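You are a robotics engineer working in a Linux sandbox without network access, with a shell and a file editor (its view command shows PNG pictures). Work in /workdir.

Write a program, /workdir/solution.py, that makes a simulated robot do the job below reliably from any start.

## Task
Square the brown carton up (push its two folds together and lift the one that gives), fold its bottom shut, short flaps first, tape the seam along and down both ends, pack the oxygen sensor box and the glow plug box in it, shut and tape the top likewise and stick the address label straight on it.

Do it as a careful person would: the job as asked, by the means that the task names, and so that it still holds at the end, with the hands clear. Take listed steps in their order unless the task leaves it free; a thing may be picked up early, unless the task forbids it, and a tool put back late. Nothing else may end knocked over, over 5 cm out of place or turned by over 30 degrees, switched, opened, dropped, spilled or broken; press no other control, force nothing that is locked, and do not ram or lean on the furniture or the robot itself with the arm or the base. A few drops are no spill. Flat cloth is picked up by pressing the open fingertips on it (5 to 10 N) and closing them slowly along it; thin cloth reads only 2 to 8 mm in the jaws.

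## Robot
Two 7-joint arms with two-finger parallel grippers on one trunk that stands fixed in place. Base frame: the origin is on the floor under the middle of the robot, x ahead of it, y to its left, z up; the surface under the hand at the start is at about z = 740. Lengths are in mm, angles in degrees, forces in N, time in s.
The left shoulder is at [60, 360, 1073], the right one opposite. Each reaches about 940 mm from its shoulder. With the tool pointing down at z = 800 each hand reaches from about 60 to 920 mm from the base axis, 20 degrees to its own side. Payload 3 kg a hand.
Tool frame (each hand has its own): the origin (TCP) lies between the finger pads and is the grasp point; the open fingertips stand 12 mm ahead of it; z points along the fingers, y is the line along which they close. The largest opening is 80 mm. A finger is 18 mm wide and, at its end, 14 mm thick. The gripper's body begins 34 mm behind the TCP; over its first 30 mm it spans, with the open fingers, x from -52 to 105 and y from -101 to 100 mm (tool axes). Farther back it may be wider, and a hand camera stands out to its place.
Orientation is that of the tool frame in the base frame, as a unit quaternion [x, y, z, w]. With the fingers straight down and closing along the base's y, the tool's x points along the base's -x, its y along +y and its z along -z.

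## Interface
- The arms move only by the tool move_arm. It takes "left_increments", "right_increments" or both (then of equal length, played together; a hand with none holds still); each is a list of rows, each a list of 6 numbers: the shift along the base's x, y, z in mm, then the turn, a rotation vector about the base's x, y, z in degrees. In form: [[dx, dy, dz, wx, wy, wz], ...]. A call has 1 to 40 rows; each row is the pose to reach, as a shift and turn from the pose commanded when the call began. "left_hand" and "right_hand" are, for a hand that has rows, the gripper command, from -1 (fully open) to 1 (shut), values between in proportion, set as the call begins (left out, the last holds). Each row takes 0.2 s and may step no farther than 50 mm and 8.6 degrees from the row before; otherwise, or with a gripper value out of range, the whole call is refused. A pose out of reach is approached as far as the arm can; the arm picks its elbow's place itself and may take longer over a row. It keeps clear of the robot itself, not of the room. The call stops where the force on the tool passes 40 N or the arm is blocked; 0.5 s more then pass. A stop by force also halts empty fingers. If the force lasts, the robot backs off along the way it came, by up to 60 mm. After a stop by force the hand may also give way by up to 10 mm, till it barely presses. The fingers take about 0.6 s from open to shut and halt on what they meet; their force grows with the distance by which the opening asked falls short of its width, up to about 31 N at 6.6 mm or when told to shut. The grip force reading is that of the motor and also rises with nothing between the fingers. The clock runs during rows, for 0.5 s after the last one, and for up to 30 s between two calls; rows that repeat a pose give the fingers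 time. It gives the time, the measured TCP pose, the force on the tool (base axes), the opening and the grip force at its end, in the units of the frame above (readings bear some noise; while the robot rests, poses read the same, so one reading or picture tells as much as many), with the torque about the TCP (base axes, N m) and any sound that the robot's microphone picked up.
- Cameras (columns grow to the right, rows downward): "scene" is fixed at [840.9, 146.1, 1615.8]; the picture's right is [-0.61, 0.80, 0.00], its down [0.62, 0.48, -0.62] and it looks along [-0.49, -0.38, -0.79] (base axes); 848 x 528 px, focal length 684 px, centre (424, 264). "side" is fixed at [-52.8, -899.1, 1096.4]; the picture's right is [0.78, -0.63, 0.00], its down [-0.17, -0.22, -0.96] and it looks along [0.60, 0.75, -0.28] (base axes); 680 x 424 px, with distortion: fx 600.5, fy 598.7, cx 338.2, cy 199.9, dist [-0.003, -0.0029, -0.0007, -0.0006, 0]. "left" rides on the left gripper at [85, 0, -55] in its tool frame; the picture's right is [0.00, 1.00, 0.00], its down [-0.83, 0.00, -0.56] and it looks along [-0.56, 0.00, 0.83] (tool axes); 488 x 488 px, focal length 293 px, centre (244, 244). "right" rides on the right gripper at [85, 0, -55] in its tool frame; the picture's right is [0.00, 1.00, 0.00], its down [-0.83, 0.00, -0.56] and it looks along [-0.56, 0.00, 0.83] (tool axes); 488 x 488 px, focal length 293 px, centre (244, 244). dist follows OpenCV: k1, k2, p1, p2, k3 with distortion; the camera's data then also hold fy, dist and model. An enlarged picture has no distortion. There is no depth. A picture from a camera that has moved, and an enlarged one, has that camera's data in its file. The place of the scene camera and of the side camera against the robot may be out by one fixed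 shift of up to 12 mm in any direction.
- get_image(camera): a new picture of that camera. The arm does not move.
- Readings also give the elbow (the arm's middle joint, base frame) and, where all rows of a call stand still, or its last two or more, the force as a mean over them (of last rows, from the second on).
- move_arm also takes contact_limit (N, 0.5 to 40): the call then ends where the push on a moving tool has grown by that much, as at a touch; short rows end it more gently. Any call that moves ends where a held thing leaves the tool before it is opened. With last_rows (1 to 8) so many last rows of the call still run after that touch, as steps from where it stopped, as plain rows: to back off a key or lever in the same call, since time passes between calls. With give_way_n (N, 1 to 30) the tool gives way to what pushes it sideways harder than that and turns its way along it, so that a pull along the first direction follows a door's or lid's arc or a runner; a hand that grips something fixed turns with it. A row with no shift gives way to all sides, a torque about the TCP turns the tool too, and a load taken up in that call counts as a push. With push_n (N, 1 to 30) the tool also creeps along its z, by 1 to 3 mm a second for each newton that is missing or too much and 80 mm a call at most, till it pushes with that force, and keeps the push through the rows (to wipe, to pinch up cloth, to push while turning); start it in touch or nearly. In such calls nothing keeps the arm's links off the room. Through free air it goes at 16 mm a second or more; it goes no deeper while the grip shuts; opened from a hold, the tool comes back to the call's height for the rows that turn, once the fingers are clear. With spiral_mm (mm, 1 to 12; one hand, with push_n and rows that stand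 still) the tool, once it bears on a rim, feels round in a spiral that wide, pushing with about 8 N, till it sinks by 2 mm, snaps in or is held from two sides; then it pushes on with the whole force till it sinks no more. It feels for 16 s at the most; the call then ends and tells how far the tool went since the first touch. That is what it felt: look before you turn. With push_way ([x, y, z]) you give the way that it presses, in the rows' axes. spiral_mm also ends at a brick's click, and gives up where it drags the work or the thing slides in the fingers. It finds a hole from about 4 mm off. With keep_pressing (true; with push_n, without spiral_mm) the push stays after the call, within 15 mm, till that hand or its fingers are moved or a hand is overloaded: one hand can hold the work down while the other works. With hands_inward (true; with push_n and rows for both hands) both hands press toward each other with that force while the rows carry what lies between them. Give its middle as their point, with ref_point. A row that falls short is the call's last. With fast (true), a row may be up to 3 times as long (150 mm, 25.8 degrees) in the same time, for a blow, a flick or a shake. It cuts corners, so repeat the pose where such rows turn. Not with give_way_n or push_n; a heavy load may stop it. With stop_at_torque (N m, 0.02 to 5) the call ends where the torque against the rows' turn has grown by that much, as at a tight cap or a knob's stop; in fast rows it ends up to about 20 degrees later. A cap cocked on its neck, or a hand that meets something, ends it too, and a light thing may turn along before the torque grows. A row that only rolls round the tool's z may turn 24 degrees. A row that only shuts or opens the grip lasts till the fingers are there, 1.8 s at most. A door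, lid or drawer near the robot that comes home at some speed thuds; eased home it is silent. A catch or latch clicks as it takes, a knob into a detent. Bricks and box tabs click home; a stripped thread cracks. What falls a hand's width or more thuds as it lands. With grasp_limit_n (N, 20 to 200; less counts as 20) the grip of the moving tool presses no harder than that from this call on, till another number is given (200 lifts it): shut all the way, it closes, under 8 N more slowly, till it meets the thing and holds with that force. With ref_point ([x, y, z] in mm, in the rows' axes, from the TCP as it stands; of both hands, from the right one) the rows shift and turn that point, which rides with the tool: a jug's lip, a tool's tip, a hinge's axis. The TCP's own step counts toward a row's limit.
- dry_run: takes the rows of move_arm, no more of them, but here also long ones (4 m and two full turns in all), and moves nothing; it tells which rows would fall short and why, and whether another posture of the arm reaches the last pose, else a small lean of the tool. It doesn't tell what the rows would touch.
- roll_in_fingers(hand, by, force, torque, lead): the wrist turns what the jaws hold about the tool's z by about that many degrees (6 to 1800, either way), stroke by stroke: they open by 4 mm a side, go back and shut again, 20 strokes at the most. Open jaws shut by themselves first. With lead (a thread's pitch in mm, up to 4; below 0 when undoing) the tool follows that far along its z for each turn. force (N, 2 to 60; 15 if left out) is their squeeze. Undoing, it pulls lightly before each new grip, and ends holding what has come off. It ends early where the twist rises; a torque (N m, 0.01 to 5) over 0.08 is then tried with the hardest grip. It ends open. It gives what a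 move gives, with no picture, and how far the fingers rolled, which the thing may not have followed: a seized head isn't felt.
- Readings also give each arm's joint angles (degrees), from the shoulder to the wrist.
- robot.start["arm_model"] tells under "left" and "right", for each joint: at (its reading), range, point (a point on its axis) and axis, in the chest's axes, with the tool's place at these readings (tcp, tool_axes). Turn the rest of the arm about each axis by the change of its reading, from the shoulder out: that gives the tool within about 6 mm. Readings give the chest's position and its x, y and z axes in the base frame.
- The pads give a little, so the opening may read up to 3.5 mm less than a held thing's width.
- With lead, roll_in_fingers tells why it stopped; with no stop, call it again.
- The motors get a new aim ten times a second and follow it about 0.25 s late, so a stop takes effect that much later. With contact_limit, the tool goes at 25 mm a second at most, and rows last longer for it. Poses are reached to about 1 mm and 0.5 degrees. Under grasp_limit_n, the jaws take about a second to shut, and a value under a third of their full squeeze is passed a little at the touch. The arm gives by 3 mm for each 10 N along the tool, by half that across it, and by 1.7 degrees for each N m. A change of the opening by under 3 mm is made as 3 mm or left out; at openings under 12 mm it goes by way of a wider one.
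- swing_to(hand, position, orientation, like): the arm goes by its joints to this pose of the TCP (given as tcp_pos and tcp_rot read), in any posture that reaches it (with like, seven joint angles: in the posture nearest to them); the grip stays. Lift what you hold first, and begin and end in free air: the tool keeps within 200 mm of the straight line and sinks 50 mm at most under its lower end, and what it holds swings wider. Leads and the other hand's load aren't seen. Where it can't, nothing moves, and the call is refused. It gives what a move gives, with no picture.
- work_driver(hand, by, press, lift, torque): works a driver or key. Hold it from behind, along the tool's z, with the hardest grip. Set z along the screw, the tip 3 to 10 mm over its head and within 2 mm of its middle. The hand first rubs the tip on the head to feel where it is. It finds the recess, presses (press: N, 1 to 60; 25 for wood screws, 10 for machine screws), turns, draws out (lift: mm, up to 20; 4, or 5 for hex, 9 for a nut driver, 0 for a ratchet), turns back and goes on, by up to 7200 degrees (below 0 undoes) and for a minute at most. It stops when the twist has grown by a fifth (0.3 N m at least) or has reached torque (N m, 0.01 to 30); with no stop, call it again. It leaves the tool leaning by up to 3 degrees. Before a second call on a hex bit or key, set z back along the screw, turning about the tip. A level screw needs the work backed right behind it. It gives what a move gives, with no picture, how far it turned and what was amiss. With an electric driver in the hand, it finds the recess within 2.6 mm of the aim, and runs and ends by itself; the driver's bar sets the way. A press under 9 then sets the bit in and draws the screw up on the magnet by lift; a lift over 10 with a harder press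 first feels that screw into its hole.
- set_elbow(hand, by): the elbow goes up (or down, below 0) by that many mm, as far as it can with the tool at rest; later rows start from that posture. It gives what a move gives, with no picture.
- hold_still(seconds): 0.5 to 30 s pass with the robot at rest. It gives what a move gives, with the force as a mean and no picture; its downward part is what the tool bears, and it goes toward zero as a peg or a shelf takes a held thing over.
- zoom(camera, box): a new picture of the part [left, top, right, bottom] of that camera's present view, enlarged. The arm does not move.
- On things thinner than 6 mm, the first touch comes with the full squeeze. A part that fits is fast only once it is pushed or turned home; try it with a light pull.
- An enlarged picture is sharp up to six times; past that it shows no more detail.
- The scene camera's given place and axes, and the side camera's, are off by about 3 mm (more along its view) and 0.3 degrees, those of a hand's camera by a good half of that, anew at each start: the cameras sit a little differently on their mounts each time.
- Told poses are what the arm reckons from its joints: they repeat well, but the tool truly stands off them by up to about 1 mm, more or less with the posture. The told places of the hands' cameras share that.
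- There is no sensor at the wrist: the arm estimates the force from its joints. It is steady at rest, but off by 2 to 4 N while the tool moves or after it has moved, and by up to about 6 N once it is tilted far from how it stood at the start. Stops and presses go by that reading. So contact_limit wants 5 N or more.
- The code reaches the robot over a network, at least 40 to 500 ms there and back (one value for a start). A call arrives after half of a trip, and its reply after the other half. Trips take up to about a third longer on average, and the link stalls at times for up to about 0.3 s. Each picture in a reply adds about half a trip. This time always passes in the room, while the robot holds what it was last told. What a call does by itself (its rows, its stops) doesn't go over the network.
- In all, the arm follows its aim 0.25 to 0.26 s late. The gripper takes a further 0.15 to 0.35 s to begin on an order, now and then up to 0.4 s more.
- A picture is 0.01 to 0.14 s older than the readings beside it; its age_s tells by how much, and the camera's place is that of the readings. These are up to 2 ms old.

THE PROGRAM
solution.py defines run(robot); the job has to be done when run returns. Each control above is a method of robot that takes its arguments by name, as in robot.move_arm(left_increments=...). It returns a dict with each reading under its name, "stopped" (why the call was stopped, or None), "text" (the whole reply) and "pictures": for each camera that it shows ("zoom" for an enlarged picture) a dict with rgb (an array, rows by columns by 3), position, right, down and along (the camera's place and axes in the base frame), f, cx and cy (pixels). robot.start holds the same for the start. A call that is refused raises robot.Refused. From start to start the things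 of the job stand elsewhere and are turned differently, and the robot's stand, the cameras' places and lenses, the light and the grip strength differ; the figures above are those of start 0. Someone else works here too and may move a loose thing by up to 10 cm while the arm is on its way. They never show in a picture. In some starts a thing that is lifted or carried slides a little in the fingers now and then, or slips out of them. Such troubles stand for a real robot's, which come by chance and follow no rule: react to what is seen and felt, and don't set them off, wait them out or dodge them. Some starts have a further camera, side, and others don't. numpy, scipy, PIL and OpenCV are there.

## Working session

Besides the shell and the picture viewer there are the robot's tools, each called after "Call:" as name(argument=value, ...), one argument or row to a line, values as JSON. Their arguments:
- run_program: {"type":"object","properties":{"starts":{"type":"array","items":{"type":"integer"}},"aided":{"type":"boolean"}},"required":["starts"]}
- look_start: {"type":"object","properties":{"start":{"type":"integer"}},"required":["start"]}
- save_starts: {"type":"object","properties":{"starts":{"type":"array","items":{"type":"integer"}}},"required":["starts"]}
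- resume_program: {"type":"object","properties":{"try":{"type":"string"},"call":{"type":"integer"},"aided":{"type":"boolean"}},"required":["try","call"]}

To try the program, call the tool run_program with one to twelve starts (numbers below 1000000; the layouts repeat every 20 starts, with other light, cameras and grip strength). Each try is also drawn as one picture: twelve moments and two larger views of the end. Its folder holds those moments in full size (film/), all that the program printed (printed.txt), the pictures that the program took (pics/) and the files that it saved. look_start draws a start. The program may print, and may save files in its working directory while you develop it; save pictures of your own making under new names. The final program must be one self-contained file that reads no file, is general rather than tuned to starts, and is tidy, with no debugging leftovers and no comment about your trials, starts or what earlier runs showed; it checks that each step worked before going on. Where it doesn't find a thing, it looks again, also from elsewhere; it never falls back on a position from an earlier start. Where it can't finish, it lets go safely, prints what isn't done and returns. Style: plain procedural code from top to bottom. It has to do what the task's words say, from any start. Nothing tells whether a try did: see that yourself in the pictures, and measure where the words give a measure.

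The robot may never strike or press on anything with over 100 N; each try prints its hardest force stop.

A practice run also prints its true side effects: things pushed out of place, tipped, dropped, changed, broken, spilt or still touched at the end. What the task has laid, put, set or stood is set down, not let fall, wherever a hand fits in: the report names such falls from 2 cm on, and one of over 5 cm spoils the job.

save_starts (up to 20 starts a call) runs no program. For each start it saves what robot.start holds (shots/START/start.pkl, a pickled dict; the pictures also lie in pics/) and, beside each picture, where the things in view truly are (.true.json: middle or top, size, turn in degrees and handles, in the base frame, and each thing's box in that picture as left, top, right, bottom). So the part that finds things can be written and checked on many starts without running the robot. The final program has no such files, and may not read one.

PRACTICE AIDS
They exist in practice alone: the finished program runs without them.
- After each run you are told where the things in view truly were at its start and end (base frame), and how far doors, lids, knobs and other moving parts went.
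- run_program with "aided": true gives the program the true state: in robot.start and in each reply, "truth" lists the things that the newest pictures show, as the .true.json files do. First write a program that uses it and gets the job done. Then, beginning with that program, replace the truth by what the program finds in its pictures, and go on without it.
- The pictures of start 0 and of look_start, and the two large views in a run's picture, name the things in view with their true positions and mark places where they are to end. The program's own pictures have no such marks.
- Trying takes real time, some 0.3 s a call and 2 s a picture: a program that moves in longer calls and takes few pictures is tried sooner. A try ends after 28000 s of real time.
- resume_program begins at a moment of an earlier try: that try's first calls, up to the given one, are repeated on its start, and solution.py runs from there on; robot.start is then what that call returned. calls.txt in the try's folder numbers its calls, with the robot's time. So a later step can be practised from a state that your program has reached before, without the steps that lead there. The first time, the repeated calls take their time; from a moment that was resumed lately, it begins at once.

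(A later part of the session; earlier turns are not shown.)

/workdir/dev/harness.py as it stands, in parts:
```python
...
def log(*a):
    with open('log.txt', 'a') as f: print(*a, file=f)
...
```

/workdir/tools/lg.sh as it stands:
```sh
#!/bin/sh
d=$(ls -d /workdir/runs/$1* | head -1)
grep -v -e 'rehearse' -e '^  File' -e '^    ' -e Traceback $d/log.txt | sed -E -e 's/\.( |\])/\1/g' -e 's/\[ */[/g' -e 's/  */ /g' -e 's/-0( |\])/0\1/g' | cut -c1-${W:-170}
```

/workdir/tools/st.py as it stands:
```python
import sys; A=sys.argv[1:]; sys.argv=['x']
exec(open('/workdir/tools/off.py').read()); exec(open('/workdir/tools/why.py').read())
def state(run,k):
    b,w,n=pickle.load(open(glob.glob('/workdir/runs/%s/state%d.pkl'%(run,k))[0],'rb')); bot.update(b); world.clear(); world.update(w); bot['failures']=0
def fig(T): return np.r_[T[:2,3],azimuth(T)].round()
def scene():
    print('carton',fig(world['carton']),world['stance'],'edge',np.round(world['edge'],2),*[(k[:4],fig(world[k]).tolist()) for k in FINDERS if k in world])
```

Call:
run_program(
  starts=[37,38,32,34,20,27,29,39],
  aided=true,
)

```text
start 37: the program ran to its end; ended at 1550 s after 547 calls; force stops 0; side effects: none; picture: runs/112_start37/film.png
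truly, at the start (base frame, mm): oxygen sensor box middle [486.0, 51.0, 760.0], turned 7.0 degrees; brown carton inside top [483.0, -169.0, 828.0], turned -64.0 degrees; glow plug box middle [563.0, 216.0, 757.0], turned -93.0 degrees; address label middle [696.0, 103.0, 815.0], turned -75.0 degrees; brown carton back wall middle [598.0, -301.0, 752.0], turned to 178.0 degrees (shut 90.0, open 0.0); brown carton back bottom flap middle [514.0, -343.0, 752.0], turned to 0.0 degrees (shut 90.0, open 0.0); brown carton right wall middle [614.0, -333.0, 745.0], turned to 2.0 degrees (shut 90.0, open 0.0); brown carton right bottom flap middle [533.0, -372.0, 745.0], turned to -0.0 degrees (shut 90.0, open 0.0); brown carton back top flap middle [683.0, -260.0, 752.0], turned to 0.0 degrees (shut 90.0, open 0.0); brown carton right top flap middle [695.0, -293.0, 745.0], turned to -0.0 degrees (shut 90.0, open 0.0); label feeder middle [721.0, 110.0, 777.0], turned -75.0 degrees; brown carton front bottom flap middle [439.0, -190.0, 742.0], turned to 0.0 degrees (shut 90.0, open 0.0); brown carton left wall middle [508.0, -117.0, 749.0], turned to 2.0 degrees (shut 90.0, open 0.0); brown carton left bottom flap middle [427.0, -157.0, 749.0], turned to 0.0 degrees (shut 90.0, open 0.0); brown carton front top flap middle [607.0, -107.0, 742.0], turned to 0.0 degrees (shut 90.0, open 0.0); brown carton left top flap middle [588.0, -77.0, 749.0], turned to 0.0 degrees (shut 90.0, open 0.0)
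truly, at the end (base frame, mm): brown carton middle [519.0, -99.0, 792.0], turned 35.0 degrees; oxygen sensor box middle [575.0, -175.0, 764.0], turned -55.0 degrees; brown carton inside top [568.0, -170.0, 748.0], turned 35.0 degrees; glow plug box middle [563.0, -162.0, 801.0], turned -55.0 degrees; address label middle [596.0, -196.0, 845.0], turned -55.0 degrees
truly, parts that move: brown carton back wall turns from 90 (shut) to 0 (open) degrees: 178 at the start, 45 to 178 on the way, 91.1 at the end; brown carton back bottom flap turns from 90 (shut) to 0 (open) degrees: 0 at the start, -12 to 90.6 on the way, 90.1 at the end; brown carton right wall turns from 90 (shut) to 0 (open) degrees: 2 at the start, 2 to 135 on the way, 88.9 at the end; brown carton right bottom flap turns from 90 (shut) to 0 (open) degrees: -0 at the start, -0 to 172 on the way, 93.6 at the end; brown carton back top flap turns from 90 (shut) to 0 (open) degrees: 0 at the start, -12.1 to 90.6 on the way, 90.5 at the end; brown carton right top flap turns from 90 (shut) to 0 (open) degrees: -0 at the start, -0 to 172 on the way, 97.6 at the end; brown carton front bottom flap turns from 90 (shut) to 0 (open) degrees: 0 at the start, -11.7 to 90.6 on the way, 90.1 at the end; brown carton left wall turns from 90 (shut) to 0 (open) degrees: 2 at the start, 2 to 135 on the way, 88.9 at the end
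DONE to 18 call 544 MB 379 cpu 433

start 38: the program ran to its end; ended at 1566 s after 564 calls; force stops 0; side effects: none; picture: runs/112_start38/film.png
truly, at the start (base frame, mm): oxygen sensor box middle [374.0, 71.0, 760.0], turned -9.0 degrees; brown carton inside top [376.0, -152.0, 828.0], turned -70.0 degrees; glow plug box middle [391.0, 190.0, 757.0], turned -175.0 degrees; address label middle [571.0, 81.0, 815.0], turned -101.0 degrees; label feeder middle [596.0, 76.0, 777.0], turned -101.0 degrees; brown carton back wall middle [476.0, -296.0, 752.0], turned to 178.0 degrees (shut 90.0, open 0.0); brown carton right wall middle [488.0, -329.0, 745.0], turned to 2.0 degrees (shut 90.0, open 0.0); brown carton back bottom flap middle [388.0, -328.0, 752.0], turned to 0.0 degrees (shut 90.0, open 0.0); brown carton back top flap middle [564.0, -264.0, 752.0], turned to 0.0 degrees (shut 90.0, open 0.0); brown carton right bottom flap middle [404.0, -360.0, 745.0], turned to -0.0 degrees (shut 90.0, open 0.0); brown carton right top flap middle [573.0, -298.0, 745.0], turned to -0.0 degrees (shut 90.0, open 0.0); brown carton front bottom flap middle [330.0, -169.0, 742.0], turned to 0.0 degrees (shut 90.0, open 0.0); brown carton left wall middle [406.0, -103.0, 749.0], turned to 2.0 degrees (shut 90.0, open 0.0); brown carton front top flap middle [506.0, -104.0, 742.0], turned to 0.0 degrees (shut 90.0, open 0.0); brown carton left bottom flap middle [321.0, -134.0, 749.0], turned to 0.0 degrees (shut 90.0, open 0.0); brown carton left top flap middle [490.0, -72.0, 749.0], turned to 0.0 degrees (shut 90.0, open 0.0)
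truly, at the end (base frame, mm): brown carton middle [486.0, -87.0, 792.0], turned 38.0 degrees; oxygen sensor box middle [534.0, -145.0, 764.0], turned 128.0 degrees; brown carton inside top [540.0, -155.0, 748.0], turned 38.0 degrees; glow plug box middle [391.0, 190.0, 757.0], turned -175.0 degrees; address label middle [571.0, 81.0, 815.0], turned -101.0 degrees; label feeder middle [596.0, 76.0, 777.0], turned -101.0 degrees; brown carton front top flap middle [481.0, -80.0, 885.0], turned to -11.1 degrees (shut 90.0, open 0.0); brown carton front bottom flap middle [513.0, -121.0, 742.0], turned to 90.5 degrees (shut 90.0, open 0.0); brown carton right wall middle [637.0, -79.0, 792.0], turned to 89.2 degrees (shut 90.0, open 0.0); brown carton right bottom flap middle [603.0, -106.0, 750.0], turned to 95.2 degrees (shut 90.0, open 0.0); brown carton right top flap middle [637.0, -79.0, 882.0], turned to -0.0 degrees (shut 90.0, open 0.0); brown carton left bottom flap middle [479.0, -203.0, 750.0], turned to 95.7 degrees (shut 90.0, open 0.0); brown carton back bottom flap middle [569.0, -188.0, 742.0], turned to 90.5 degrees (shut 90.0, open 0.0); brown carton left wall middle [445.0, -230.0, 792.0], turned to 89.2 degrees (shut 90.0, open 0.0); brown carton left top flap middle [445.0, -230.0, 882.0], turned to 0.0 degrees (shut 90.0, open 0.0); brown carton back top flap middle [601.0, -229.0, 885.0], turned to -11.4 degrees (shut 90.0, open 0.0)
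truly, parts that move: brown carton back wall turns from 90 (shut) to 0 (open) degrees: 178 at the start, 45 to 178 on the way, 90.8 at the end; brown carton right wall turns from 90 (shut) to 0 (open) degrees: 2 at the start, 2 to 135 on the way, 89.2 at the end; brown carton back bottom flap turns from 90 (shut) to 0 (open) degrees: 0 at the start, -11.9 to 90.7 on the way, 90.5 at the end; brown carton back top flap turns from 90 (shut) to 0 (open) degrees: 0 at the start, -12.3 to 1.9 on the way, -11.4 at the end; brown carton right bottom flap turns from 90 (shut) to 0 (open) degrees: -0 at the start, -0 to 172 on the way, 95.2 at the end; brown carton right top flap turns from 90 (shut) to 0 (open) degrees: -0 at the start, -0 to 0.4 on the way, -0 at the end; brown carton front bottom flap turns from 90 (shut) to 0 (open) degrees: 0 at the start, -11.7 to 90.7 on the way, 90.5 at the end; brown carton left wall turns from 90 (shut) to 0 (open) degrees: 2 at the start, 2 to 135 on the way, 89.2 at the end
FAILED 11 pack the glow plug box Trouble(Trouble('the glow plug box has been moved'))

start 32: the program ran to its end; ended at 1640 s after 574 calls; force stops 0; side effects: none; picture: runs/112_start32/film.png
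truly, at the start (base frame, mm): brown carton middle [376.0, -256.0, 742.0], turned -83.0 degrees; oxygen sensor box middle [313.0, -9.0, 760.0], turned -40.0 degrees; brown carton inside top [332.0, -262.0, 828.0], turned -83.0 degrees; glow plug box middle [445.0, 139.0, 757.0], turned -141.0 degrees; address label middle [548.0, -33.0, 815.0], turned -74.0 degrees; label feeder middle [573.0, -26.0, 777.0], turned -74.0 degrees; brown carton back top flap middle [489.0, -414.0, 752.0], turned to 0.0 degrees (shut 90.0, open 0.0); brown carton right top flap middle [489.0, -449.0, 745.0], turned to -0.0 degrees (shut 90.0, open 0.0); brown carton back wall middle [396.0, -425.0, 752.0], turned to 178.0 degrees (shut 90.0, open 0.0); brown carton right wall middle [400.0, -460.0, 745.0], turned to 2.0 degrees (shut 90.0, open 0.0); leaflet middle [776.0, -371.0, 873.0], turned -90.0 degrees; brown carton left top flap middle [461.0, -211.0, 749.0], turned to 0.0 degrees (shut 90.0, open 0.0); brown carton front top flap middle [469.0, -245.0, 742.0], turned to 0.0 degrees (shut 90.0, open 0.0); brown carton left wall middle [372.0, -222.0, 749.0], turned to 2.0 degrees (shut 90.0, open 0.0); brown carton back bottom flap middle [303.0, -436.0, 752.0], turned to 0.0 degrees (shut 90.0, open 0.0); brown carton right bottom flap middle [311.0, -471.0, 745.0], turned to -0.0 degrees (shut 90.0, open 0.0)
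truly, at the end (base frame, mm): brown carton middle [450.0, -223.0, 792.0], turned 35.0 degrees; oxygen sensor box middle [506.0, -300.0, 764.0], turned -55.0 degrees; brown carton inside top [500.0, -294.0, 748.0], turned 35.0 degrees; glow plug box middle [496.0, -287.0, 801.0], turned 125.0 degrees; address label middle [526.0, -323.0, 845.0], turned -55.0 degrees; brown carton back top flap middle [528.0, -327.0, 843.0], turned to 90.5 degrees (shut 90.0, open 0.0); brown carton left top flap middle [436.0, -337.0, 833.0], turned to 98.2 degrees (shut 90.0, open 0.0); brown carton front top flap middle [475.0, -258.0, 843.0], turned to 90.5 degrees (shut 90.0, open 0.0); brown carton back wall middle [553.0, -362.0, 792.0], turned to 91.4 degrees (shut 90.0, open 0.0); brown carton left wall middle [402.0, -363.0, 792.0], turned to 88.6 degrees (shut 90.0, open 0.0)
truly, parts that move: brown carton back top flap turns from 90 (shut) to 0 (open) degrees: 0 at the start, -12.4 to 90.6 on the way, 90.5 at the end; brown carton right top flap turns from 90 (shut) to 0 (open) degrees: -0 at the start, -0.1 to 172 on the way, 98.1 at the end; brown carton back wall turns from 90 (shut) to 0 (open) degrees: 178 at the start, 45 to 178 on the way, 91.4 at the end; brown carton right wall turns from 90 (shut) to 0 (open) degrees: 2 at the start, 2 to 135 on the way, 88.6 at the end; brown carton left top flap turns from 90 (shut) to 0 (open) degrees: 0 at the start, 0 to 172 on the way, 98.2 at the end; brown carton front top flap turns from 90 (shut) to 0 (open) degrees: 0 at the start, -12.5 to 90.6 on the way, 90.5 at the end; brown carton left wall turns from 90 (shut) to 0 (open) degrees: 2 at the start, 2 to 135 on the way, 88.6 at the end; brown carton back bottom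 flap turns from 90 (shut) to 0 (open) degrees: 0 at the start, -12.1 to 90.7 on the way, 90.1 at the end
DONE to 18 call 572 MB 379 cpu 426

start 34: the program ran to its end; ended at 795 s after 331 calls; force stops 0; side effects: none; picture: runs/112_start34/film.png
truly, at the start (base frame, mm): brown carton middle [619.0, -207.0, 742.0], turned -78.0 degrees; oxygen sensor box middle [654.0, 48.0, 760.0], turned -149.0 degrees; brown carton inside top [576.0, -217.0, 828.0], turned -78.0 degrees; glow plug box middle [631.0, 187.0, 757.0], turned -78.0 degrees; address label middle [863.0, -1.0, 815.0], turned -91.0 degrees; brown carton back bottom flap middle [563.0, -393.0, 752.0], turned to 0.0 degrees (shut 90.0, open 0.0); brown carton right bottom flap middle [574.0, -427.0, 745.0], turned to -0.0 degrees (shut 90.0, open 0.0); brown carton front bottom flap middle [528.0, -227.0, 742.0], turned to 0.0 degrees (shut 90.0, open 0.0); brown carton left bottom flap middle [524.0, -192.0, 749.0], turned to 0.0 degrees (shut 90.0, open 0.0); brown carton back wall middle [655.0, -373.0, 752.0], turned to 178.0 degrees (shut 90.0, open 0.0); brown carton right wall middle [662.0, -408.0, 745.0], turned to 2.0 degrees (shut 90.0, open 0.0); brown carton left wall middle [612.0, -173.0, 749.0], turned to 2.0 degrees (shut 90.0, open 0.0); brown carton back top flap middle [747.0, -354.0, 752.0], turned to 0.0 degrees (shut 90.0, open 0.0); brown carton right top flap middle [750.0, -389.0, 745.0], turned to -0.0 degrees (shut 90.0, open 0.0); brown carton front top flap middle [711.0, -188.0, 742.0], turned to 0.0 degrees (shut 90.0, open 0.0); brown carton left top flap middle [700.0, -154.0, 749.0], turned to 0.0 degrees (shut 90.0, open 0.0)
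truly, at the end (base frame, mm): brown carton middle [580.0, -134.0, 876.0], turned -167.0 degrees; oxygen sensor box middle [654.0, 48.0, 760.0], turned -149.0 degrees; brown carton inside top [599.0, -219.0, 921.0], turned -167.0 degrees; glow plug box middle [631.0, 187.0, 757.0], turned -78.0 degrees; address label middle [863.0, -1.0, 815.0], turned -91.0 degrees; brown carton front bottom flap middle [589.0, -176.0, 927.0], turned to 90.6 degrees (shut 90.0, open 0.0); brown carton right bottom flap middle [521.0, -237.0, 919.0], turned to 96.2 degrees (shut 90.0, open 0.0)
truly, parts that move: brown carton back bottom flap turns from 90 (shut) to 0 (open) degrees: 0 at the start, -12.2 to 90.6 on the way, 90.5 at the end; brown carton right bottom flap turns from 90 (shut) to 0 (open) degrees: -0 at the start, -0 to 172 on the way, 96.2 at the end; brown carton front bottom flap turns from 90 (shut) to 0 (open) degrees: 0 at the start, -11.9 to 90.6 on the way, 90.6 at the end; brown carton left bottom flap turns from 90 (shut) to 0 (open) degrees: 0 at the start, 0 to 172 on the way, 96.9 at the end; brown carton back wall turns from 90 (shut) to 0 (open) degrees: 178 at the start, 45 to 178 on the way, 90.7 at the end; brown carton right wall turns from 90 (shut) to 0 (open) degrees: 2 at the start, 2 to 135 on the way, 89.3 at the end; brown carton left wall turns from 90 (shut) to 0 (open) degrees: 2 at the start, 2 to 135 on the way, 89.3 at the end; brown carton back top flap turns from 90 (shut) to 0 (open) degrees: 0 at the start, -0.1 to 1.3 on the way, 1.1 at the end
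FAILED 6 tape the bottom Trouble(Trouble('the arms have no room for this'))

start 20: the program ran to its end; ended at 1628 s after 618 calls; force stops 0; side effects: none; picture: runs/112_start20/film.png
truly, at the start (base frame, mm): oxygen sensor box middle [353.0, -21.0, 760.0], turned 133.0 degrees; brown carton inside top [325.0, -215.0, 828.0], turned -90.0 degrees; glow plug box middle [326.0, 179.0, 757.0], turned -155.0 degrees; address label middle [485.0, 40.0, 815.0], turned -90.0 degrees; label feeder middle [511.0, 40.0, 777.0], turned -90.0 degrees; brown carton back top flap middle [464.0, -385.0, 752.0], turned to 0.0 degrees (shut 90.0, open 0.0); brown carton right top flap middle [460.0, -420.0, 745.0], turned to -0.0 degrees (shut 90.0, open 0.0); brown carton back wall middle [370.0, -385.0, 752.0], turned to 178.0 degrees (shut 90.0, open 0.0); brown carton front top flap middle [464.0, -215.0, 742.0], turned to 0.0 degrees (shut 90.0, open 0.0); brown carton left top flap middle [460.0, -180.0, 749.0], turned to 0.0 degrees (shut 90.0, open 0.0); brown carton right wall middle [370.0, -420.0, 745.0], turned to 2.0 degrees (shut 90.0, open 0.0); brown carton left wall middle [370.0, -180.0, 749.0], turned to 2.0 degrees (shut 90.0, open 0.0); brown carton back bottom flap middle [276.0, -385.0, 752.0], turned to 0.0 degrees (shut 90.0, open 0.0); leaflet middle [769.0, -300.0, 873.0], turned -90.0 degrees; brown carton right bottom flap middle [280.0, -420.0, 745.0], turned to -0.0 degrees (shut 90.0, open 0.0); brown carton front bottom flap middle [276.0, -215.0, 742.0], turned to 0.0 degrees (shut 90.0, open 0.0)
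truly, at the end (base frame, mm): brown carton middle [449.0, -221.0, 792.0], turned 36.0 degrees; oxygen sensor box middle [502.0, -298.0, 764.0], turned -54.0 degrees; brown carton inside top [499.0, -291.0, 748.0], turned 36.0 degrees; glow plug box middle [505.0, -301.0, 801.0], turned 125.0 degrees; address label middle [529.0, -325.0, 844.0], turned -55.0 degrees; brown carton back top flap middle [526.0, -326.0, 842.0], turned to 90.9 degrees (shut 90.0, open 0.0); brown carton left top flap middle [434.0, -337.0, 829.0], turned to 104.2 degrees (shut 90.0, open 0.0); brown carton front top flap middle [474.0, -256.0, 842.0], turned to 90.9 degrees (shut 90.0, open 0.0); brown carton back wall middle [551.0, -361.0, 792.0], turned to 90.8 degrees (shut 90.0, open 0.0); brown carton left wall middle [401.0, -362.0, 792.0], turned to 89.2 degrees (shut 90.0, open 0.0)
truly, parts that move: brown carton back top flap turns from 90 (shut) to 0 (open) degrees: 0 at the start, -12.1 to 90.9 on the way, 90.9 at the end; brown carton right top flap turns from 90 (shut) to 0 (open) degrees: -0 at the start, -0.1 to 172 on the way, 104.1 at the end; brown carton back wall turns from 90 (shut) to 0 (open) degrees: 178 at the start, 45 to 178 on the way, 90.8 at the end; brown carton front top flap turns from 90 (shut) to 0 (open) degrees: 0 at the start, -12 to 90.9 on the way, 90.9 at the end; brown carton left top flap turns from 90 (shut) to 0 (open) degrees: 0 at the start, 0 to 172 on the way, 104.2 at the end; brown carton right wall turns from 90 (shut) to 0 (open) degrees: 2 at the start, 2 to 135 on the way, 89.2 at the end; brown carton left wall turns from 90 (shut) to 0 (open) degrees: 2 at the start, 2 to 135 on the way, 89.2 at the end; brown carton back bottom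 flap turns from 90 (shut) to 0 (open) degrees: 0 at the start, -12 to 90.6 on the way, 90 at the end
DONE to 18 call 618 MB 379 cpu 524

start 27: the program ran to its end; ended at 1430 s after 538 calls; force stops 0; side effects: none; picture: runs/112_start27/film.png
truly, at the start (base frame, mm): brown carton middle [370.0, -265.0, 742.0], turned -90.0 degrees; oxygen sensor box middle [257.0, 59.0, 760.0], turned 92.0 degrees; brown carton inside top [326.0, -265.0, 828.0], turned -90.0 degrees; glow plug box middle [378.0, 84.0, 757.0], turned 116.0 degrees; address label middle [485.0, -10.0, 815.0], turned -90.0 degrees; brown carton back top flap middle [464.0, -435.0, 752.0], turned to 0.0 degrees (shut 90.0, open 0.0); brown carton back wall middle [370.0, -435.0, 752.0], turned to 178.0 degrees (shut 90.0, open 0.0); brown carton right top flap middle [460.0, -470.0, 745.0], turned to -0.0 degrees (shut 90.0, open 0.0); brown carton right wall middle [370.0, -470.0, 745.0], turned to 2.0 degrees (shut 90.0, open 0.0); label feeder middle [511.0, -10.0, 777.0], turned -90.0 degrees; brown carton back bottom flap middle [276.0, -435.0, 752.0], turned to 0.0 degrees (shut 90.0, open 0.0); brown carton front top flap middle [464.0, -265.0, 742.0], turned to 0.0 degrees (shut 90.0, open 0.0); brown carton right bottom flap middle [280.0, -470.0, 745.0], turned to -0.0 degrees (shut 90.0, open 0.0); brown carton left top flap middle [460.0, -230.0, 749.0], turned to 0.0 degrees (shut 90.0, open 0.0); brown carton left wall middle [370.0, -230.0, 749.0], turned to 2.0 degrees (shut 90.0, open 0.0); brown carton front bottom flap middle [276.0, -265.0, 742.0], turned to 0.0 degrees (shut 90.0, open 0.0)
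truly, at the end (base frame, mm): brown carton middle [453.0, -224.0, 792.0], turned 35.0 degrees; oxygen sensor box middle [509.0, -298.0, 764.0], turned 126.0 degrees; brown carton inside top [503.0, -295.0, 748.0], turned 35.0 degrees; glow plug box middle [509.0, -297.0, 801.0], turned 126.0 degrees; address label middle [527.0, -324.0, 845.0], turned -54.0 degrees; brown carton back top flap middle [531.0, -329.0, 843.0], turned to 90.5 degrees (shut 90.0, open 0.0); brown carton left top flap middle [439.0, -339.0, 834.0], turned to 97.2 degrees (shut 90.0, open 0.0); brown carton front top flap middle [478.0, -260.0, 843.0], turned to 90.5 degrees (shut 90.0, open 0.0); brown carton back wall middle [556.0, -364.0, 792.0], turned to 91.2 degrees (shut 90.0, open 0.0); brown carton left wall middle [405.0, -365.0, 792.0], turned to 88.8 degrees (shut 90.0, open 0.0)
truly, parts that move: brown carton back top flap turns from 90 (shut) to 0 (open) degrees: 0 at the start, -12.4 to 90.6 on the way, 90.5 at the end; brown carton back wall turns from 90 (shut) to 0 (open) degrees: 178 at the start, 45 to 178 on the way, 91.2 at the end; brown carton right top flap turns from 90 (shut) to 0 (open) degrees: -0 at the start, -0.2 to 172 on the way, 97.1 at the end; brown carton right wall turns from 90 (shut) to 0 (open) degrees: 2 at the start, 2 to 135 on the way, 88.8 at the end; brown carton back bottom flap turns from 90 (shut) to 0 (open) degrees: 0 at the start, -12.1 to 90.6 on the way, 90.1 at the end; brown carton front top flap turns from 90 (shut) to 0 (open) degrees: 0 at the start, -12.6 to 90.6 on the way, 90.5 at the end; brown carton right bottom flap turns from 90 (shut) to 0 (open) degrees: -0 at the start, -0 to 172 on the way, 92.8 at the end; brown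 carton left top flap turns from 90 (shut) to 0 (open) degrees: 0 at the start, 0 to 172 on the way, 97.2 at the end
DONE to 18 call 534 MB 379 cpu 410

start 29: the program ran to its end; ended at 1741 s after 652 calls; force stops 0; side effects: none; picture: runs/112_start29/film.png
truly, at the start (base frame, mm): oxygen sensor box middle [407.0, 32.0, 760.0], turned 18.0 degrees; brown carton inside top [361.0, -188.0, 828.0], turned -69.0 degrees; glow plug box middle [496.0, 181.0, 757.0], turned 22.0 degrees; address label middle [650.0, 31.0, 815.0], turned -98.0 degrees; brown carton back wall middle [465.0, -329.0, 752.0], turned to 178.0 degrees (shut 90.0, open 0.0); brown carton back top flap middle [552.0, -295.0, 752.0], turned to 0.0 degrees (shut 90.0, open 0.0); brown carton right wall middle [478.0, -362.0, 745.0], turned to 2.0 degrees (shut 90.0, open 0.0); brown carton back bottom flap middle [378.0, -364.0, 752.0], turned to 0.0 degrees (shut 90.0, open 0.0); brown carton right top flap middle [561.0, -329.0, 745.0], turned to -0.0 degrees (shut 90.0, open 0.0); label feeder middle [676.0, 27.0, 777.0], turned -98.0 degrees; brown carton right bottom flap middle [394.0, -395.0, 745.0], turned to -0.0 degrees (shut 90.0, open 0.0); brown carton front top flap middle [490.0, -137.0, 742.0], turned to 0.0 degrees (shut 90.0, open 0.0); brown carton left wall middle [390.0, -139.0, 749.0], turned to 2.0 degrees (shut 90.0, open 0.0); brown carton left top flap middle [474.0, -106.0, 749.0], turned to 0.0 degrees (shut 90.0, open 0.0); brown carton front bottom flap middle [315.0, -206.0, 742.0], turned to 0.0 degrees (shut 90.0, open 0.0); brown carton left bottom flap middle [306.0, -171.0, 749.0], turned to 0.0 degrees (shut 90.0, open 0.0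)
truly, at the end (base frame, mm): brown carton middle [502.0, -129.0, 792.0], turned 31.0 degrees; oxygen sensor box middle [545.0, -200.0, 764.0], turned 122.0 degrees; brown carton inside top [547.0, -204.0, 748.0], turned 31.0 degrees; glow plug box middle [540.0, -197.0, 801.0], turned 121.0 degrees; address label middle [579.0, -237.0, 845.0], turned -57.0 degrees; red tape gun middle [508.0, -533.0, 769.0], turned 12.0 degrees
truly, parts that move: brown carton back wall turns from 90 (shut) to 0 (open) degrees: 178 at the start, 45 to 178 on the way, 91.7 at the end; brown carton back top flap turns from 90 (shut) to 0 (open) degrees: 0 at the start, -12.4 to 90.5 on the way, 90.4 at the end; brown carton right wall turns from 90 (shut) to 0 (open) degrees: 2 at the start, 2 to 135 on the way, 88.3 at the end; brown carton back bottom flap turns from 90 (shut) to 0 (open) degrees: 0 at the start, -12.2 to 90.5 on the way, 90 at the end; brown carton right top flap turns from 90 (shut) to 0 (open) degrees: -0 at the start, -0.4 to 172 on the way, 96.8 at the end; brown carton right bottom flap turns from 90 (shut) to 0 (open) degrees: -0 at the start, -0 to 172 on the way, 92.8 at the end; brown carton front top flap turns from 90 (shut) to 0 (open) degrees: 0 at the start, -12.6 to 90.5 on the way, 90.5 at the end; brown carton left wall turns from 90 (shut) to 0 (open) degrees: 2 at the start, 2 to 135 on the way, 88.3 at the end
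DONE to 18 call 648 MB 379 cpu 509

start 39: the program ran to its end; ended at 1648 s after 626 calls; force stops 0; side effects: none; picture: runs/112_start39/film.png
truly, at the start (base frame, mm): oxygen sensor box middle [317.0, -47.0, 760.0], turned 95.0 degrees; brown carton inside top [443.0, -221.0, 828.0], turned -107.0 degrees; glow plug box middle [367.0, 128.0, 757.0], turned -38.0 degrees; address label middle [523.0, 0.0, 815.0], turned -66.0 degrees; brown carton back top flap middle [527.0, -424.0, 752.0], turned to 0.0 degrees (shut 90.0, open 0.0); brown carton right top flap middle [513.0, -456.0, 745.0], turned to -0.0 degrees (shut 90.0, open 0.0); brown carton back wall middle [437.0, -396.0, 752.0], turned to 178.0 degrees (shut 90.0, open 0.0); brown carton front top flap middle [576.0, -261.0, 742.0], turned to 0.0 degrees (shut 90.0, open 0.0); brown carton right wall middle [426.0, -430.0, 745.0], turned to 2.0 degrees (shut 90.0, open 0.0); brown carton left top flap middle [582.0, -226.0, 749.0], turned to 0.0 degrees (shut 90.0, open 0.0); leaflet middle [797.0, -480.0, 873.0], turned -86.0 degrees; brown carton left wall middle [496.0, -200.0, 749.0], turned to 2.0 degrees (shut 90.0, open 0.0); brown carton back bottom flap middle [347.0, -369.0, 752.0], turned to 0.0 degrees (shut 90.0, open 0.0); label feeder middle [547.0, 11.0, 777.0], turned -66.0 degrees; brown carton right bottom flap middle [340.0, -404.0, 745.0], turned to -0.0 degrees (shut 90.0, open 0.0); brown carton front bottom flap middle [396.0, -207.0, 742.0], turned to 0.0 degrees (shut 90.0, open 0.0)
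truly, at the end (base frame, mm): brown carton middle [505.0, -146.0, 792.0], turned 31.0 degrees; oxygen sensor box middle [556.0, -225.0, 764.0], turned 122.0 degrees; brown carton inside top [550.0, -220.0, 748.0], turned 31.0 degrees; glow plug box middle [545.0, -210.0, 801.0], turned 121.0 degrees; address label middle [572.0, -254.0, 845.0], turned -59.0 degrees; brown carton left top flap middle [483.0, -261.0, 834.0], turned to 97.3 degrees (shut 90.0, open 0.0)
truly, parts that move: brown carton back top flap turns from 90 (shut) to 0 (open) degrees: 0 at the start, -11.9 to 90.7 on the way, 90.6 at the end; brown carton right top flap turns from 90 (shut) to 0 (open) degrees: -0 at the start, -0.1 to 172 on the way, 97.4 at the end; brown carton back wall turns from 90 (shut) to 0 (open) degrees: 178 at the start, 45 to 178 on the way, 90.7 at the end; brown carton front top flap turns from 90 (shut) to 0 (open) degrees: 0 at the start, -12 to 90.6 on the way, 90.6 at the end; brown carton right wall turns from 90 (shut) to 0 (open) degrees: 2 at the start, 2 to 135 on the way, 89.3 at the end; brown carton left top flap turns from 90 (shut) to 0 (open) degrees: 0 at the start, 0 to 172 on the way, 97.3 at the end; brown carton left wall turns from 90 (shut) to 0 (open) degrees: 2 at the start, 2 to 135 on the way, 89.3 at the end; brown carton back bottom flap turns from 90 (shut) to 0 (open) degrees: 0 at the start, -11.8 to 90.7 on the way, 90.1 at the end
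DONE to 18 call 625 MB 379 cpu 474
```

```bash
cd /workdir; cat > tools/notes.sh <<'EOF'
#!/bin/bash
# notes.sh RUN : notes of each start of a batch
for d in runs/$1_start*; do r=$(basename $d); echo "== $r leant $(grep -c leant $d/log.txt)"; W=400 tools/lg.sh $r | awk '/^STEP/{st=$2} /^note/&&!/direct room/&&!/note model/&&!/taped True/&&!/label lies/&&!/note label/{print st": "$0}' | cut -c1-${W:-130} | uniq -c | head -${N:-12}; done
EOF
chmod +x tools/notes.sh; tools/notes.sh 112; python3 tools/tails.py /tmp/t.png '112_*'
```

```text
== 112_start20 leant 0
      1 13: note trouble: the carton has been moved
== 112_start27 leant 0
== 112_start29 leant 0
      1 6: note trouble: stopped (right hand): the held thing left the tool; the commanded pose is now the measured one
      1 6: note MOVED #212 red tape gun [278.0, -322.0, 1146.0] 39.0 -> [504.0, -558.0, 769.0] 10.0 0
      2 10: note trouble: the oxygen sensor box has been moved
      1 11: note trouble: stopped (left hand): the held thing left the tool; the commanded pose is now the measured one
== 112_start32 leant 0
      1 10: note MOVED #314 oxygen sensor box [313.0, -9.0, 760.0] -40.0 -> [256.0, 42.0, 760.0] -42.0 0
      1 10: note trouble: the oxygen sensor box has been moved
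== 112_start34 leant 0
      5 6: note trouble: the arms have no room for this
      1 6: note trouble: a pose was out of reach
      1 6: note trouble: the arms have no room for this
== 112_start37 leant 0
      1 11: note MOVED #324 glow plug box [563.0, 216.0, 757.0] -93.0 -> [502.0, 274.0, 757.0] -95.0 0
      1 11: note trouble: the glow plug box has been moved
      1 11: note MOVED #327 glow plug box [502.0, 274.0, 757.0] -95.0 -> [490.0, 275.0, 757.0] -103.0 0
== 112_start38 leant 0
      2 10: note trouble: the oxygen sensor box has been moved
      7 11: note trouble: the glow plug box has been moved
== 112_start39 leant 2
      1 1: note trouble: row 1 steps farther than a row can; nothing moved
      1 1: note carton off by 25
      1 11: note trouble: stopped in row 10 (left hand): the held thing left the tool; the commanded pose is now the measured one
```

View /tmp/t.png

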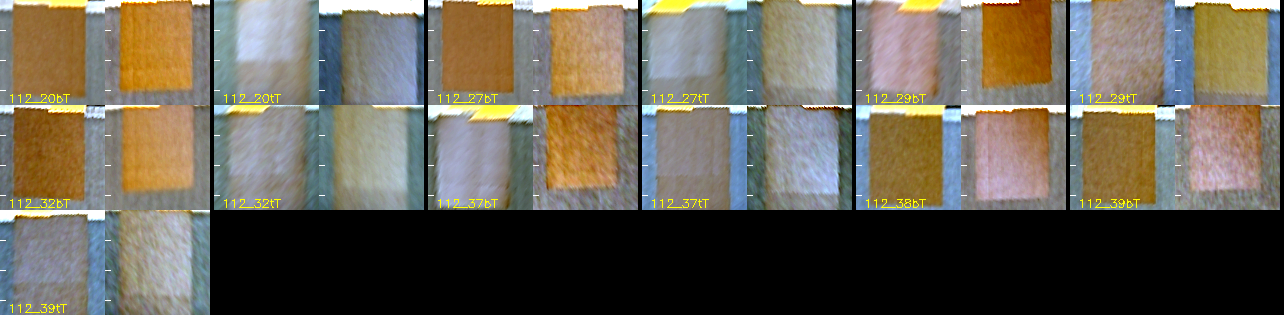

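```bash
cd /workdir; grep -n -B3 -A1 leant runs/112_start39/log.txt | cut -c1-330; grep -B8 -A2 'row 1 steps' runs/112_start39/log.txt | cut -c1-200; echo; grep -B5 -m2 'box has been moved' runs/112_start38/log.txt | cut -c1-120;  grep -B5 'glow plug box has been moved' runs/112_start38/log.txt | head -6| cut -c1-120; grep -B3 -m1 'box has been moved' runs/112_start29/log.txt | cut -c1-120
```

```text
361-  #247 move_ L[ 472. -127.  943.] F[-3.  1. 10.] o14 R[ 338. -259. 1117.] F[-2.  2.  4.] o22.0  ([-15, -18, 1, 144, 47, 114, 11], 158, 22)  
362-  #248 move_ L[ 472. -128.  943.] F[-2.  0. 10.] o14 R[ 308. -284. 1115.] F[-0.  2.  8.] o22.0 ['heard: rip'] ([-17, -21, -2, 147, 43, 117, 6], 134, 23)  
363-  #249 move_ L[ 472. -128.  943.] F[-2.  1. 10.] o14 R[ 278. -311. 1112.] F[0. 2. 5.] o22.0 ['heard: rip'] ([-19, -25, -6, 151, 38, 119, 2], 106, 22)  
364:  #250 move_ L[ 472. -127.  943.] F[-1. -0. 10.] o14 R[ 196. -383. 1014.] F[ 0. -3. -2.] o22.2 ['the right upper arm leant on something, up to 7 N'] ([-21, -13, -26, 160, 20, 113, -54], 6, 22)  
365:  #251 move_ L[ 474. -126.  943.] F[1. 1. 9.] o14 R[ 194. -383.  972.] F[-6. -4. -4.] o22.9 ['the right upper arm leant on something, up to 9 N', 'heard: rip, rip'] ([-19, -4, -27, 160, 20, 107, -65], 11, 22)  
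366-  #252 move_ L[ 474. -126.  943.] F[1. 2. 9.] o14 R[ 251. -334. 1051.] F[-3.  0. -4.] o23.5  ([-16, -20, -15, 157, 31, 112, -15], 61, 23)  
  #40 move_ L[ 478. -136.  761.] F[-1. 10. 17.] o40 R[ 507. -545.  755.] F[-0. -1.  0.] o40.0    
  #41 move_ L[ 478. -138.  761.] F[-0. 11. 15.] o40 R[ 506. -542.  834.] F[-0.  1. -1.] o40.0    
  #42 move_ L[ 480. -190.  762.] F[-0. -4. 10.] o40 R[ 500. -450.  923.] F[-0. -1. -3.] o40.0    
  #43 move_ L[ 480. -190.  762.] F[-1. -2. 11.] o40 R[ 499. -450.  917.] F[-1.  1. -3.] o40.0    
  #44 move_ L[ 480. -190.  762.] F[-1. -3. 10.] o40 R[ 500. -450.  906.] F[-1.  1. -2.] o40.0    
  #45 move_ L[471. -56. 996.] F[-0.  1. -0.] o40 R[ 500. -450.  891.] F[-2.  2. -4.] o40.0    
  #46 move_ L[470. -57. 996.] F[-1.  0.  0.] o40 R[ 496. -400.  833.] F[-0.  0. -2.] o40.0    
  #47 move_ L[470. -57. 996.] F[-1.  1. -0.] o40 R[ 493. -368.  806.] F[-1.  1. -1.] o40.0    
note trouble: row 1 steps farther than a row can; nothing moved
  #49 move_ L[470. -57. 996.] F[-1.  1. -0.] o80 R[ 493. -368.  806.] F[-1.  1. -2.] o40.0    
  #50 move_ L[470. -57. 996.] F[-1.  1. -0.] o80 R[ 493. -368.  806.] F[-1.  1. -2.] o80.0    

  #312 move_ L[392.  67. 841.] F[ 1. -2.  1.] o80 R[ 511. -329. 1266.] F[-1. -3. -0.] o79.8    
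  fit [370.4  70.8  -8.7] q0.84 0.3s
  rehearse n2 best 0.3
  #314 move_ L[392.  67. 770.] F[ 1. -2.  1.] o62 R[ 511. -329. 1266.] F[-1. -2. -0.] o79.8    
  fit [341.4  73.3 164.2] q0.31 0.3s
note trouble: the oxygen sensor box has been moved
--
  #340 move_ L[392.  66. 841.] F[ 0. -2.  1.] o80 R[ 507. -341. 1288.] F[-1. -0.  1.] o79.8    
  fit [370.3  70.9  -8.8] q0.87 0.3s
  rehearse n2 best 0.3
  #342 move_ L[392.  67. 771.] F[-0. -1.  1.] o62 R[ 507. -341. 1288.] F[-2. -1.  0.] o79.8    
  fit [340.1  74.  164.6] q0.31 0.3s
note trouble: the oxygen sensor box has been moved
  #393 move_ L[409. 191. 841.] F[ 0. -4.  1.] o80 R[ 508. -342. 1287.] F[-1. -1.  0.] o79.8    
  fit [388.3 188.8 184.9] q0.90 0.3s
  rehearse n2 best 0.3
  #395 move_ L[409. 191. 771.] F[ 0. -2.  2.] o57 R[ 508. -342. 1287.] F[-1. -1. -0.] o79.8    
  fit [388.4 188.9 185.8] q0.38 0.4s
note trouble: the glow plug box has been moved
  rehearse n2 best 0.3
  #332 move_ L[429.  37. 771.] F[ 3. -2.  3.] o62 R[ 628. -336. 1270.] F[ 0.  0. -1.] o79.8    
  fit [353.6  12.3  19. ] q0.49 0.4s
note trouble: the oxygen sensor box has been moved
```

```bash
cd /workdir; awk '/^STEP 5/,/FAILED/' runs/112_start34/log.txt | grep -E '^ place|^ carton|rehearse n1 |note trouble|out of reach' | cut -c1-200 | awk '/rehearse/{printf "%s ",$4;next}{print}' | head -30; grep -B12 'carton has been moved' runs/112_start20/log.txt | cut -c1-200
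```

```text
 place [ 590. -218.   12.] 22s
0.3 0.1  carton bottom up [ 589.7 -217.8   12. ] [42.7 63.8 -4.8 -3.2  0.7] true front [574.0, -133.0, 876.0] yaw -168.0 tilt 90 mid [ 591.5 -218.5  876. ] bbf=-6 fbf=-6 lbf=97 rbf=96
0.3 0.1  carton bottom up [ 588.1 -215.9   11.4] [95.5 86.6 52.2 55.5  0.4] true front [574.0, -132.0, 876.0] yaw -169.0 tilt 90 mid [ 590.5 -217.5  876. ] bbf=53 fbf=52 lbf=97 rbf=96
0.1 11.2 11.2 0.2 0.1  carton bottom up [ 595.5 -218.3   13. ] [78.5 85.8 98.2 83.9  1.7] true front [580.0, -134.0, 876.0] yaw -167.0 tilt 90 mid [ 598. -219.  876.] lbf=97 rbf=96
70.8 note trouble: the arms have no room for this
0.3 0.3 0.1  carton bottom up [ 595.6 -218.1   13. ] [42.1 84.7 80.  82.9  1.6] true front [580.0, -134.0, 876.0] yaw -167.0 tilt 90 mid [ 598. -219.  876.] lbf=97 rbf=96
70.3 note trouble: the arms have no room for this
0.3 0.3 0.2  carton bottom up [ 595.7 -217.8   13. ] [ 41.  101.3 104.   83.8   1.3] true front [580.0, -134.0, 876.0] yaw -167.0 tilt 90 mid [ 598. -219.  876.] lbf=97 rbf=96
70.2 note trouble: the arms have no room for this
0.3 0.2 0.2  carton bottom up [ 595.7 -217.8   12.9] [41.1 87.6 96.7 82.3  1.5] true front [580.0, -134.0, 876.0] yaw -167.0 tilt 90 mid [ 598. -219.  876.] lbf=97 rbf=96
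76.4 note trouble: the arms have no room for this
0.3 0.3 0.1  carton bottom up [ 595.5 -217.9   13. ] [39.1 91.8 99.6 83.8  1.3] true front [580.0, -134.0, 876.0] yaw -167.0 tilt 90 mid [ 598. -219.  876.] lbf=97 rbf=96
75.6 note trouble: the arms have no room for this
0.3 0.3 0.1  carton bottom up [ 595.  -217.9   13.1] [ 38.1 107.5 107.7  82.3   1.8] true front [580.0, -134.0, 876.0] yaw -167.0 tilt 90 mid [ 598. -219.  876.] lbf=97 rbf=96
59.1   #312 move_ L[ 704.  -33. 1146.] F[-2. -1.  0.] o80 R[ 436. -322. 1170.] F[-0. -0.  1.] o80.0 ['left hand out of reach, approached as far as the arm can: row 1 (row 1: the arm is stretched; short by 
note trouble: a pose was out of reach
0.3 0.3 0.2  carton bottom up [ 595.2 -218.    13.1] [38.3 89.4 96.5 82.4  1.8] true front [580.0, -134.0, 876.0] yaw -167.0 tilt 90 mid [ 598. -219.  876.] lbf=97 rbf=96
66.8 note trouble: the arms have no room for this
  rehearse n1 best 0.3
  #398 swing L[ 457. -106. 1284.] F[-1.  0.  1.] o80 R[ 437. -414. 1036.] F[-0.  3. -0.] o79.9    
  #399 swing L[ 457. -107. 1284.] F[-0.  0.  0.] o80 R[ 666. -356. 1285.] F[-1.  1.  0.] o79.9    
  #400 move_ L[ 458. -107. 1284.] F[-1. -0.  1.] o80 R[ 666. -357. 1283.] F[-1.  3.  1.] o79.9    
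  fit [ 493.1 -292.8   25.4    6.1   34.9   -7.5   -5.9   -1.8] q0.96 3.2s
 carton upright [ 493.1 -292.8   25.4] [ 6.1 34.9 -7.5 -5.9 -1.8] true front [453.0, -214.0, 792.0] yaw 26.0 tilt 90 mid [ 491.5 -291.5  792. ] btf=-7 ftf=-7 lbf=93 ltf=97 rbf=93 rtf=97
  rehearse n1 best 0.4
  #403 swing L[ 460. -166. 1039.] F[-0.  1.  0.] o80 R[ 667. -357. 1283.] F[-2.  2.  2.] o79.9    
  #404 swing L[ 460. -166. 1039.] F[-0.  0.  1.] o80 R[ 525. -420. 1039.] F[1. 1. 0.] o79.9    
  #405 move_ L[ 461. -166. 1040.] F[1. 0. 0.] o80 R[ 526. -419. 1040.] F[ 1.  1. -1.] o79.9    
hover left upright 186 5
hover right upright 196 12
note trouble: the carton has been moved
```

```bash
cd /workdir; for s in 39 38 32 20 27 29 37 34; do echo "== $s $(awk '/^STEP 5/,/^STEP 6/' runs/112_start$s/log.txt | grep -E '^ place' | cut -c1-30) $(awk '/^STEP 6/,/^STEP 7/' runs/112_start$s/log.txt | grep -m1 '^ carton' | cut -c18-42)"; awk '/^STEP 6/,/^STEP 7/' runs/112_start$s/log.txt | grep -m1 'note model' | cut -c12-; awk '/^STEP 6/,/^STEP 7/' runs/112_start$s/log.txt | grep -oE '\(\[[-0-9, ]+\], -?[0-9]+, [0-9]+\)' | awk -F'], ' '{split($2,a,","); if (a[1]<40) printf "%s ",$0}'; echo; done
```

```text
== 39  place [ 420. -193.   42.] 40s  [ 412.1 -191.6   40.8] [
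[[-3, 20, 17, 85, 60, 110, 68], [-4, 18, 15, 102, 55, 104, 52], [-10, 0, 12, 124, 52, 109, 41], [-24, -18, -22, 160, 20, 116, -46], [-20, -12, -22, 160, 24, 109, -48]]
([-21, -13, -26, 160, 20, 113, -54], 6, 22) ([-19, -4, -27, 160, 20, 107, -65], 11, 22) 
== 38  place [ 400. -155.   48.] 43s  [ 396.8 -152.9   46.8] [
[[0, 21, 20, 84, 59, 110, 69], [0, 19, 18, 101, 55, 103, 53], [-7, 1, 15, 123, 52, 109, 42], [-21, -18, -18, 159, 21, 116, -47], [-17, -11, -18, 160, 25, 109, -49]]
([-19, -12, -21, 160, 21, 113, -56], 15, 32) ([-17, -3, -22, 159, 21, 108, -64], 14, 32) 
== 32  place [ 420. -193.   42.] 37s  [ 415.9 -195.4   41.9] [
[[-7, 21, 22, 83, 58, 110, 68], [-8, 20, 20, 101, 53, 104, 53], [-15, 1, 17, 122, 51, 110, 41], [-30, -15, -15, 157, 20, 117, -49], [-26, -9, -15, 158, 24, 110, -50]]
([-26, -8, -19, 157, 20, 113, -60], 26, 42) ([-26, -2, -19, 157, 20, 108, -66], 24, 43) 
== 20  place [ 430. -205.   40.] 29s  [ 430.8 -207.4   39.3] [
[[-9, 23, 23, 81, 58, 110, 69], [-10, 21, 21, 99, 53, 104, 54], [-17, 3, 17, 121, 51, 110, 42], [-33, -15, -14, 157, 22, 116, -48], [-29, -9, -13, 157, 25, 110, -50]]
([-30, -10, -17, 157, 21, 114, -55], 26, 42) ([-29, -2, -18, 157, 21, 108, -64], 26, 42) 
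== 27  place [ 420. -243.   38.] 34s  [ 413.7 -239.7   37.4] [
[[-13, 18, 21, 87, 58, 112, 66], [-14, 17, 20, 104, 53, 105, 51], [-21, -1, 15, 125, 50, 112, 39], [-35, -15, -18, 157, 17, 118, -50], [-31, -9, -18, 157, 20, 111, -51]]
([-32, -10, -22, 157, 16, 115, -57], 13, 32) ([-30, -1, -23, 157, 16, 109, -67], 30, 32) 
== 29  place [ 420. -193.   42.] 38s  [ 422.5 -196.1   40.7] [
[[-8, 22, 23, 82, 58, 110, 69], [-9, 20, 21, 100, 54, 103, 54], [-16, 2, 17, 122, 52, 109, 41], [-31, -16, -15, 158, 22, 116, -48], [-27, -10, -14, 158, 25, 110, -49]]
([-28, -11, -18, 158, 21, 114, -56], 22, 33) ([-27, -3, -19, 158, 21, 108, -65], 20, 33) 
== 37  place [ 580. -168.   16.] 27s  [ 579.  -167.2   16.3] [
[[-2, 55, 15, 32, 61, 101, 91], [-5, 39, 12, 72, 63, 92, 68], [-10, 15, 12, 107, 66, 91, 54], [-20, -29, -4, 172, 65, 97, -31], [-17, -18, -3, 169, 68, 92, -37]]
([-43, -21, 20, 171, 69, 103, -49], 4, 30) ([-43, -12, 21, 170, 68, 98, -56], 21, 30) 
== 34  place [ 590. -218.   12.] 22s  [ 588.1 -215.9   11.4] [
[[-7, 50, 13, 39, 63, 101, 88], [-10, 38, 11, 74, 63, 92, 67], [-14, 14, 10, 108, 66, 92, 54], [-24, -30, -6, 172, 64, 97, -30], [-21, -19, -5, 169, 67, 92, -37]]
([-21, -23, -10, 173, 63, 94, -42], 31, 40) 
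```

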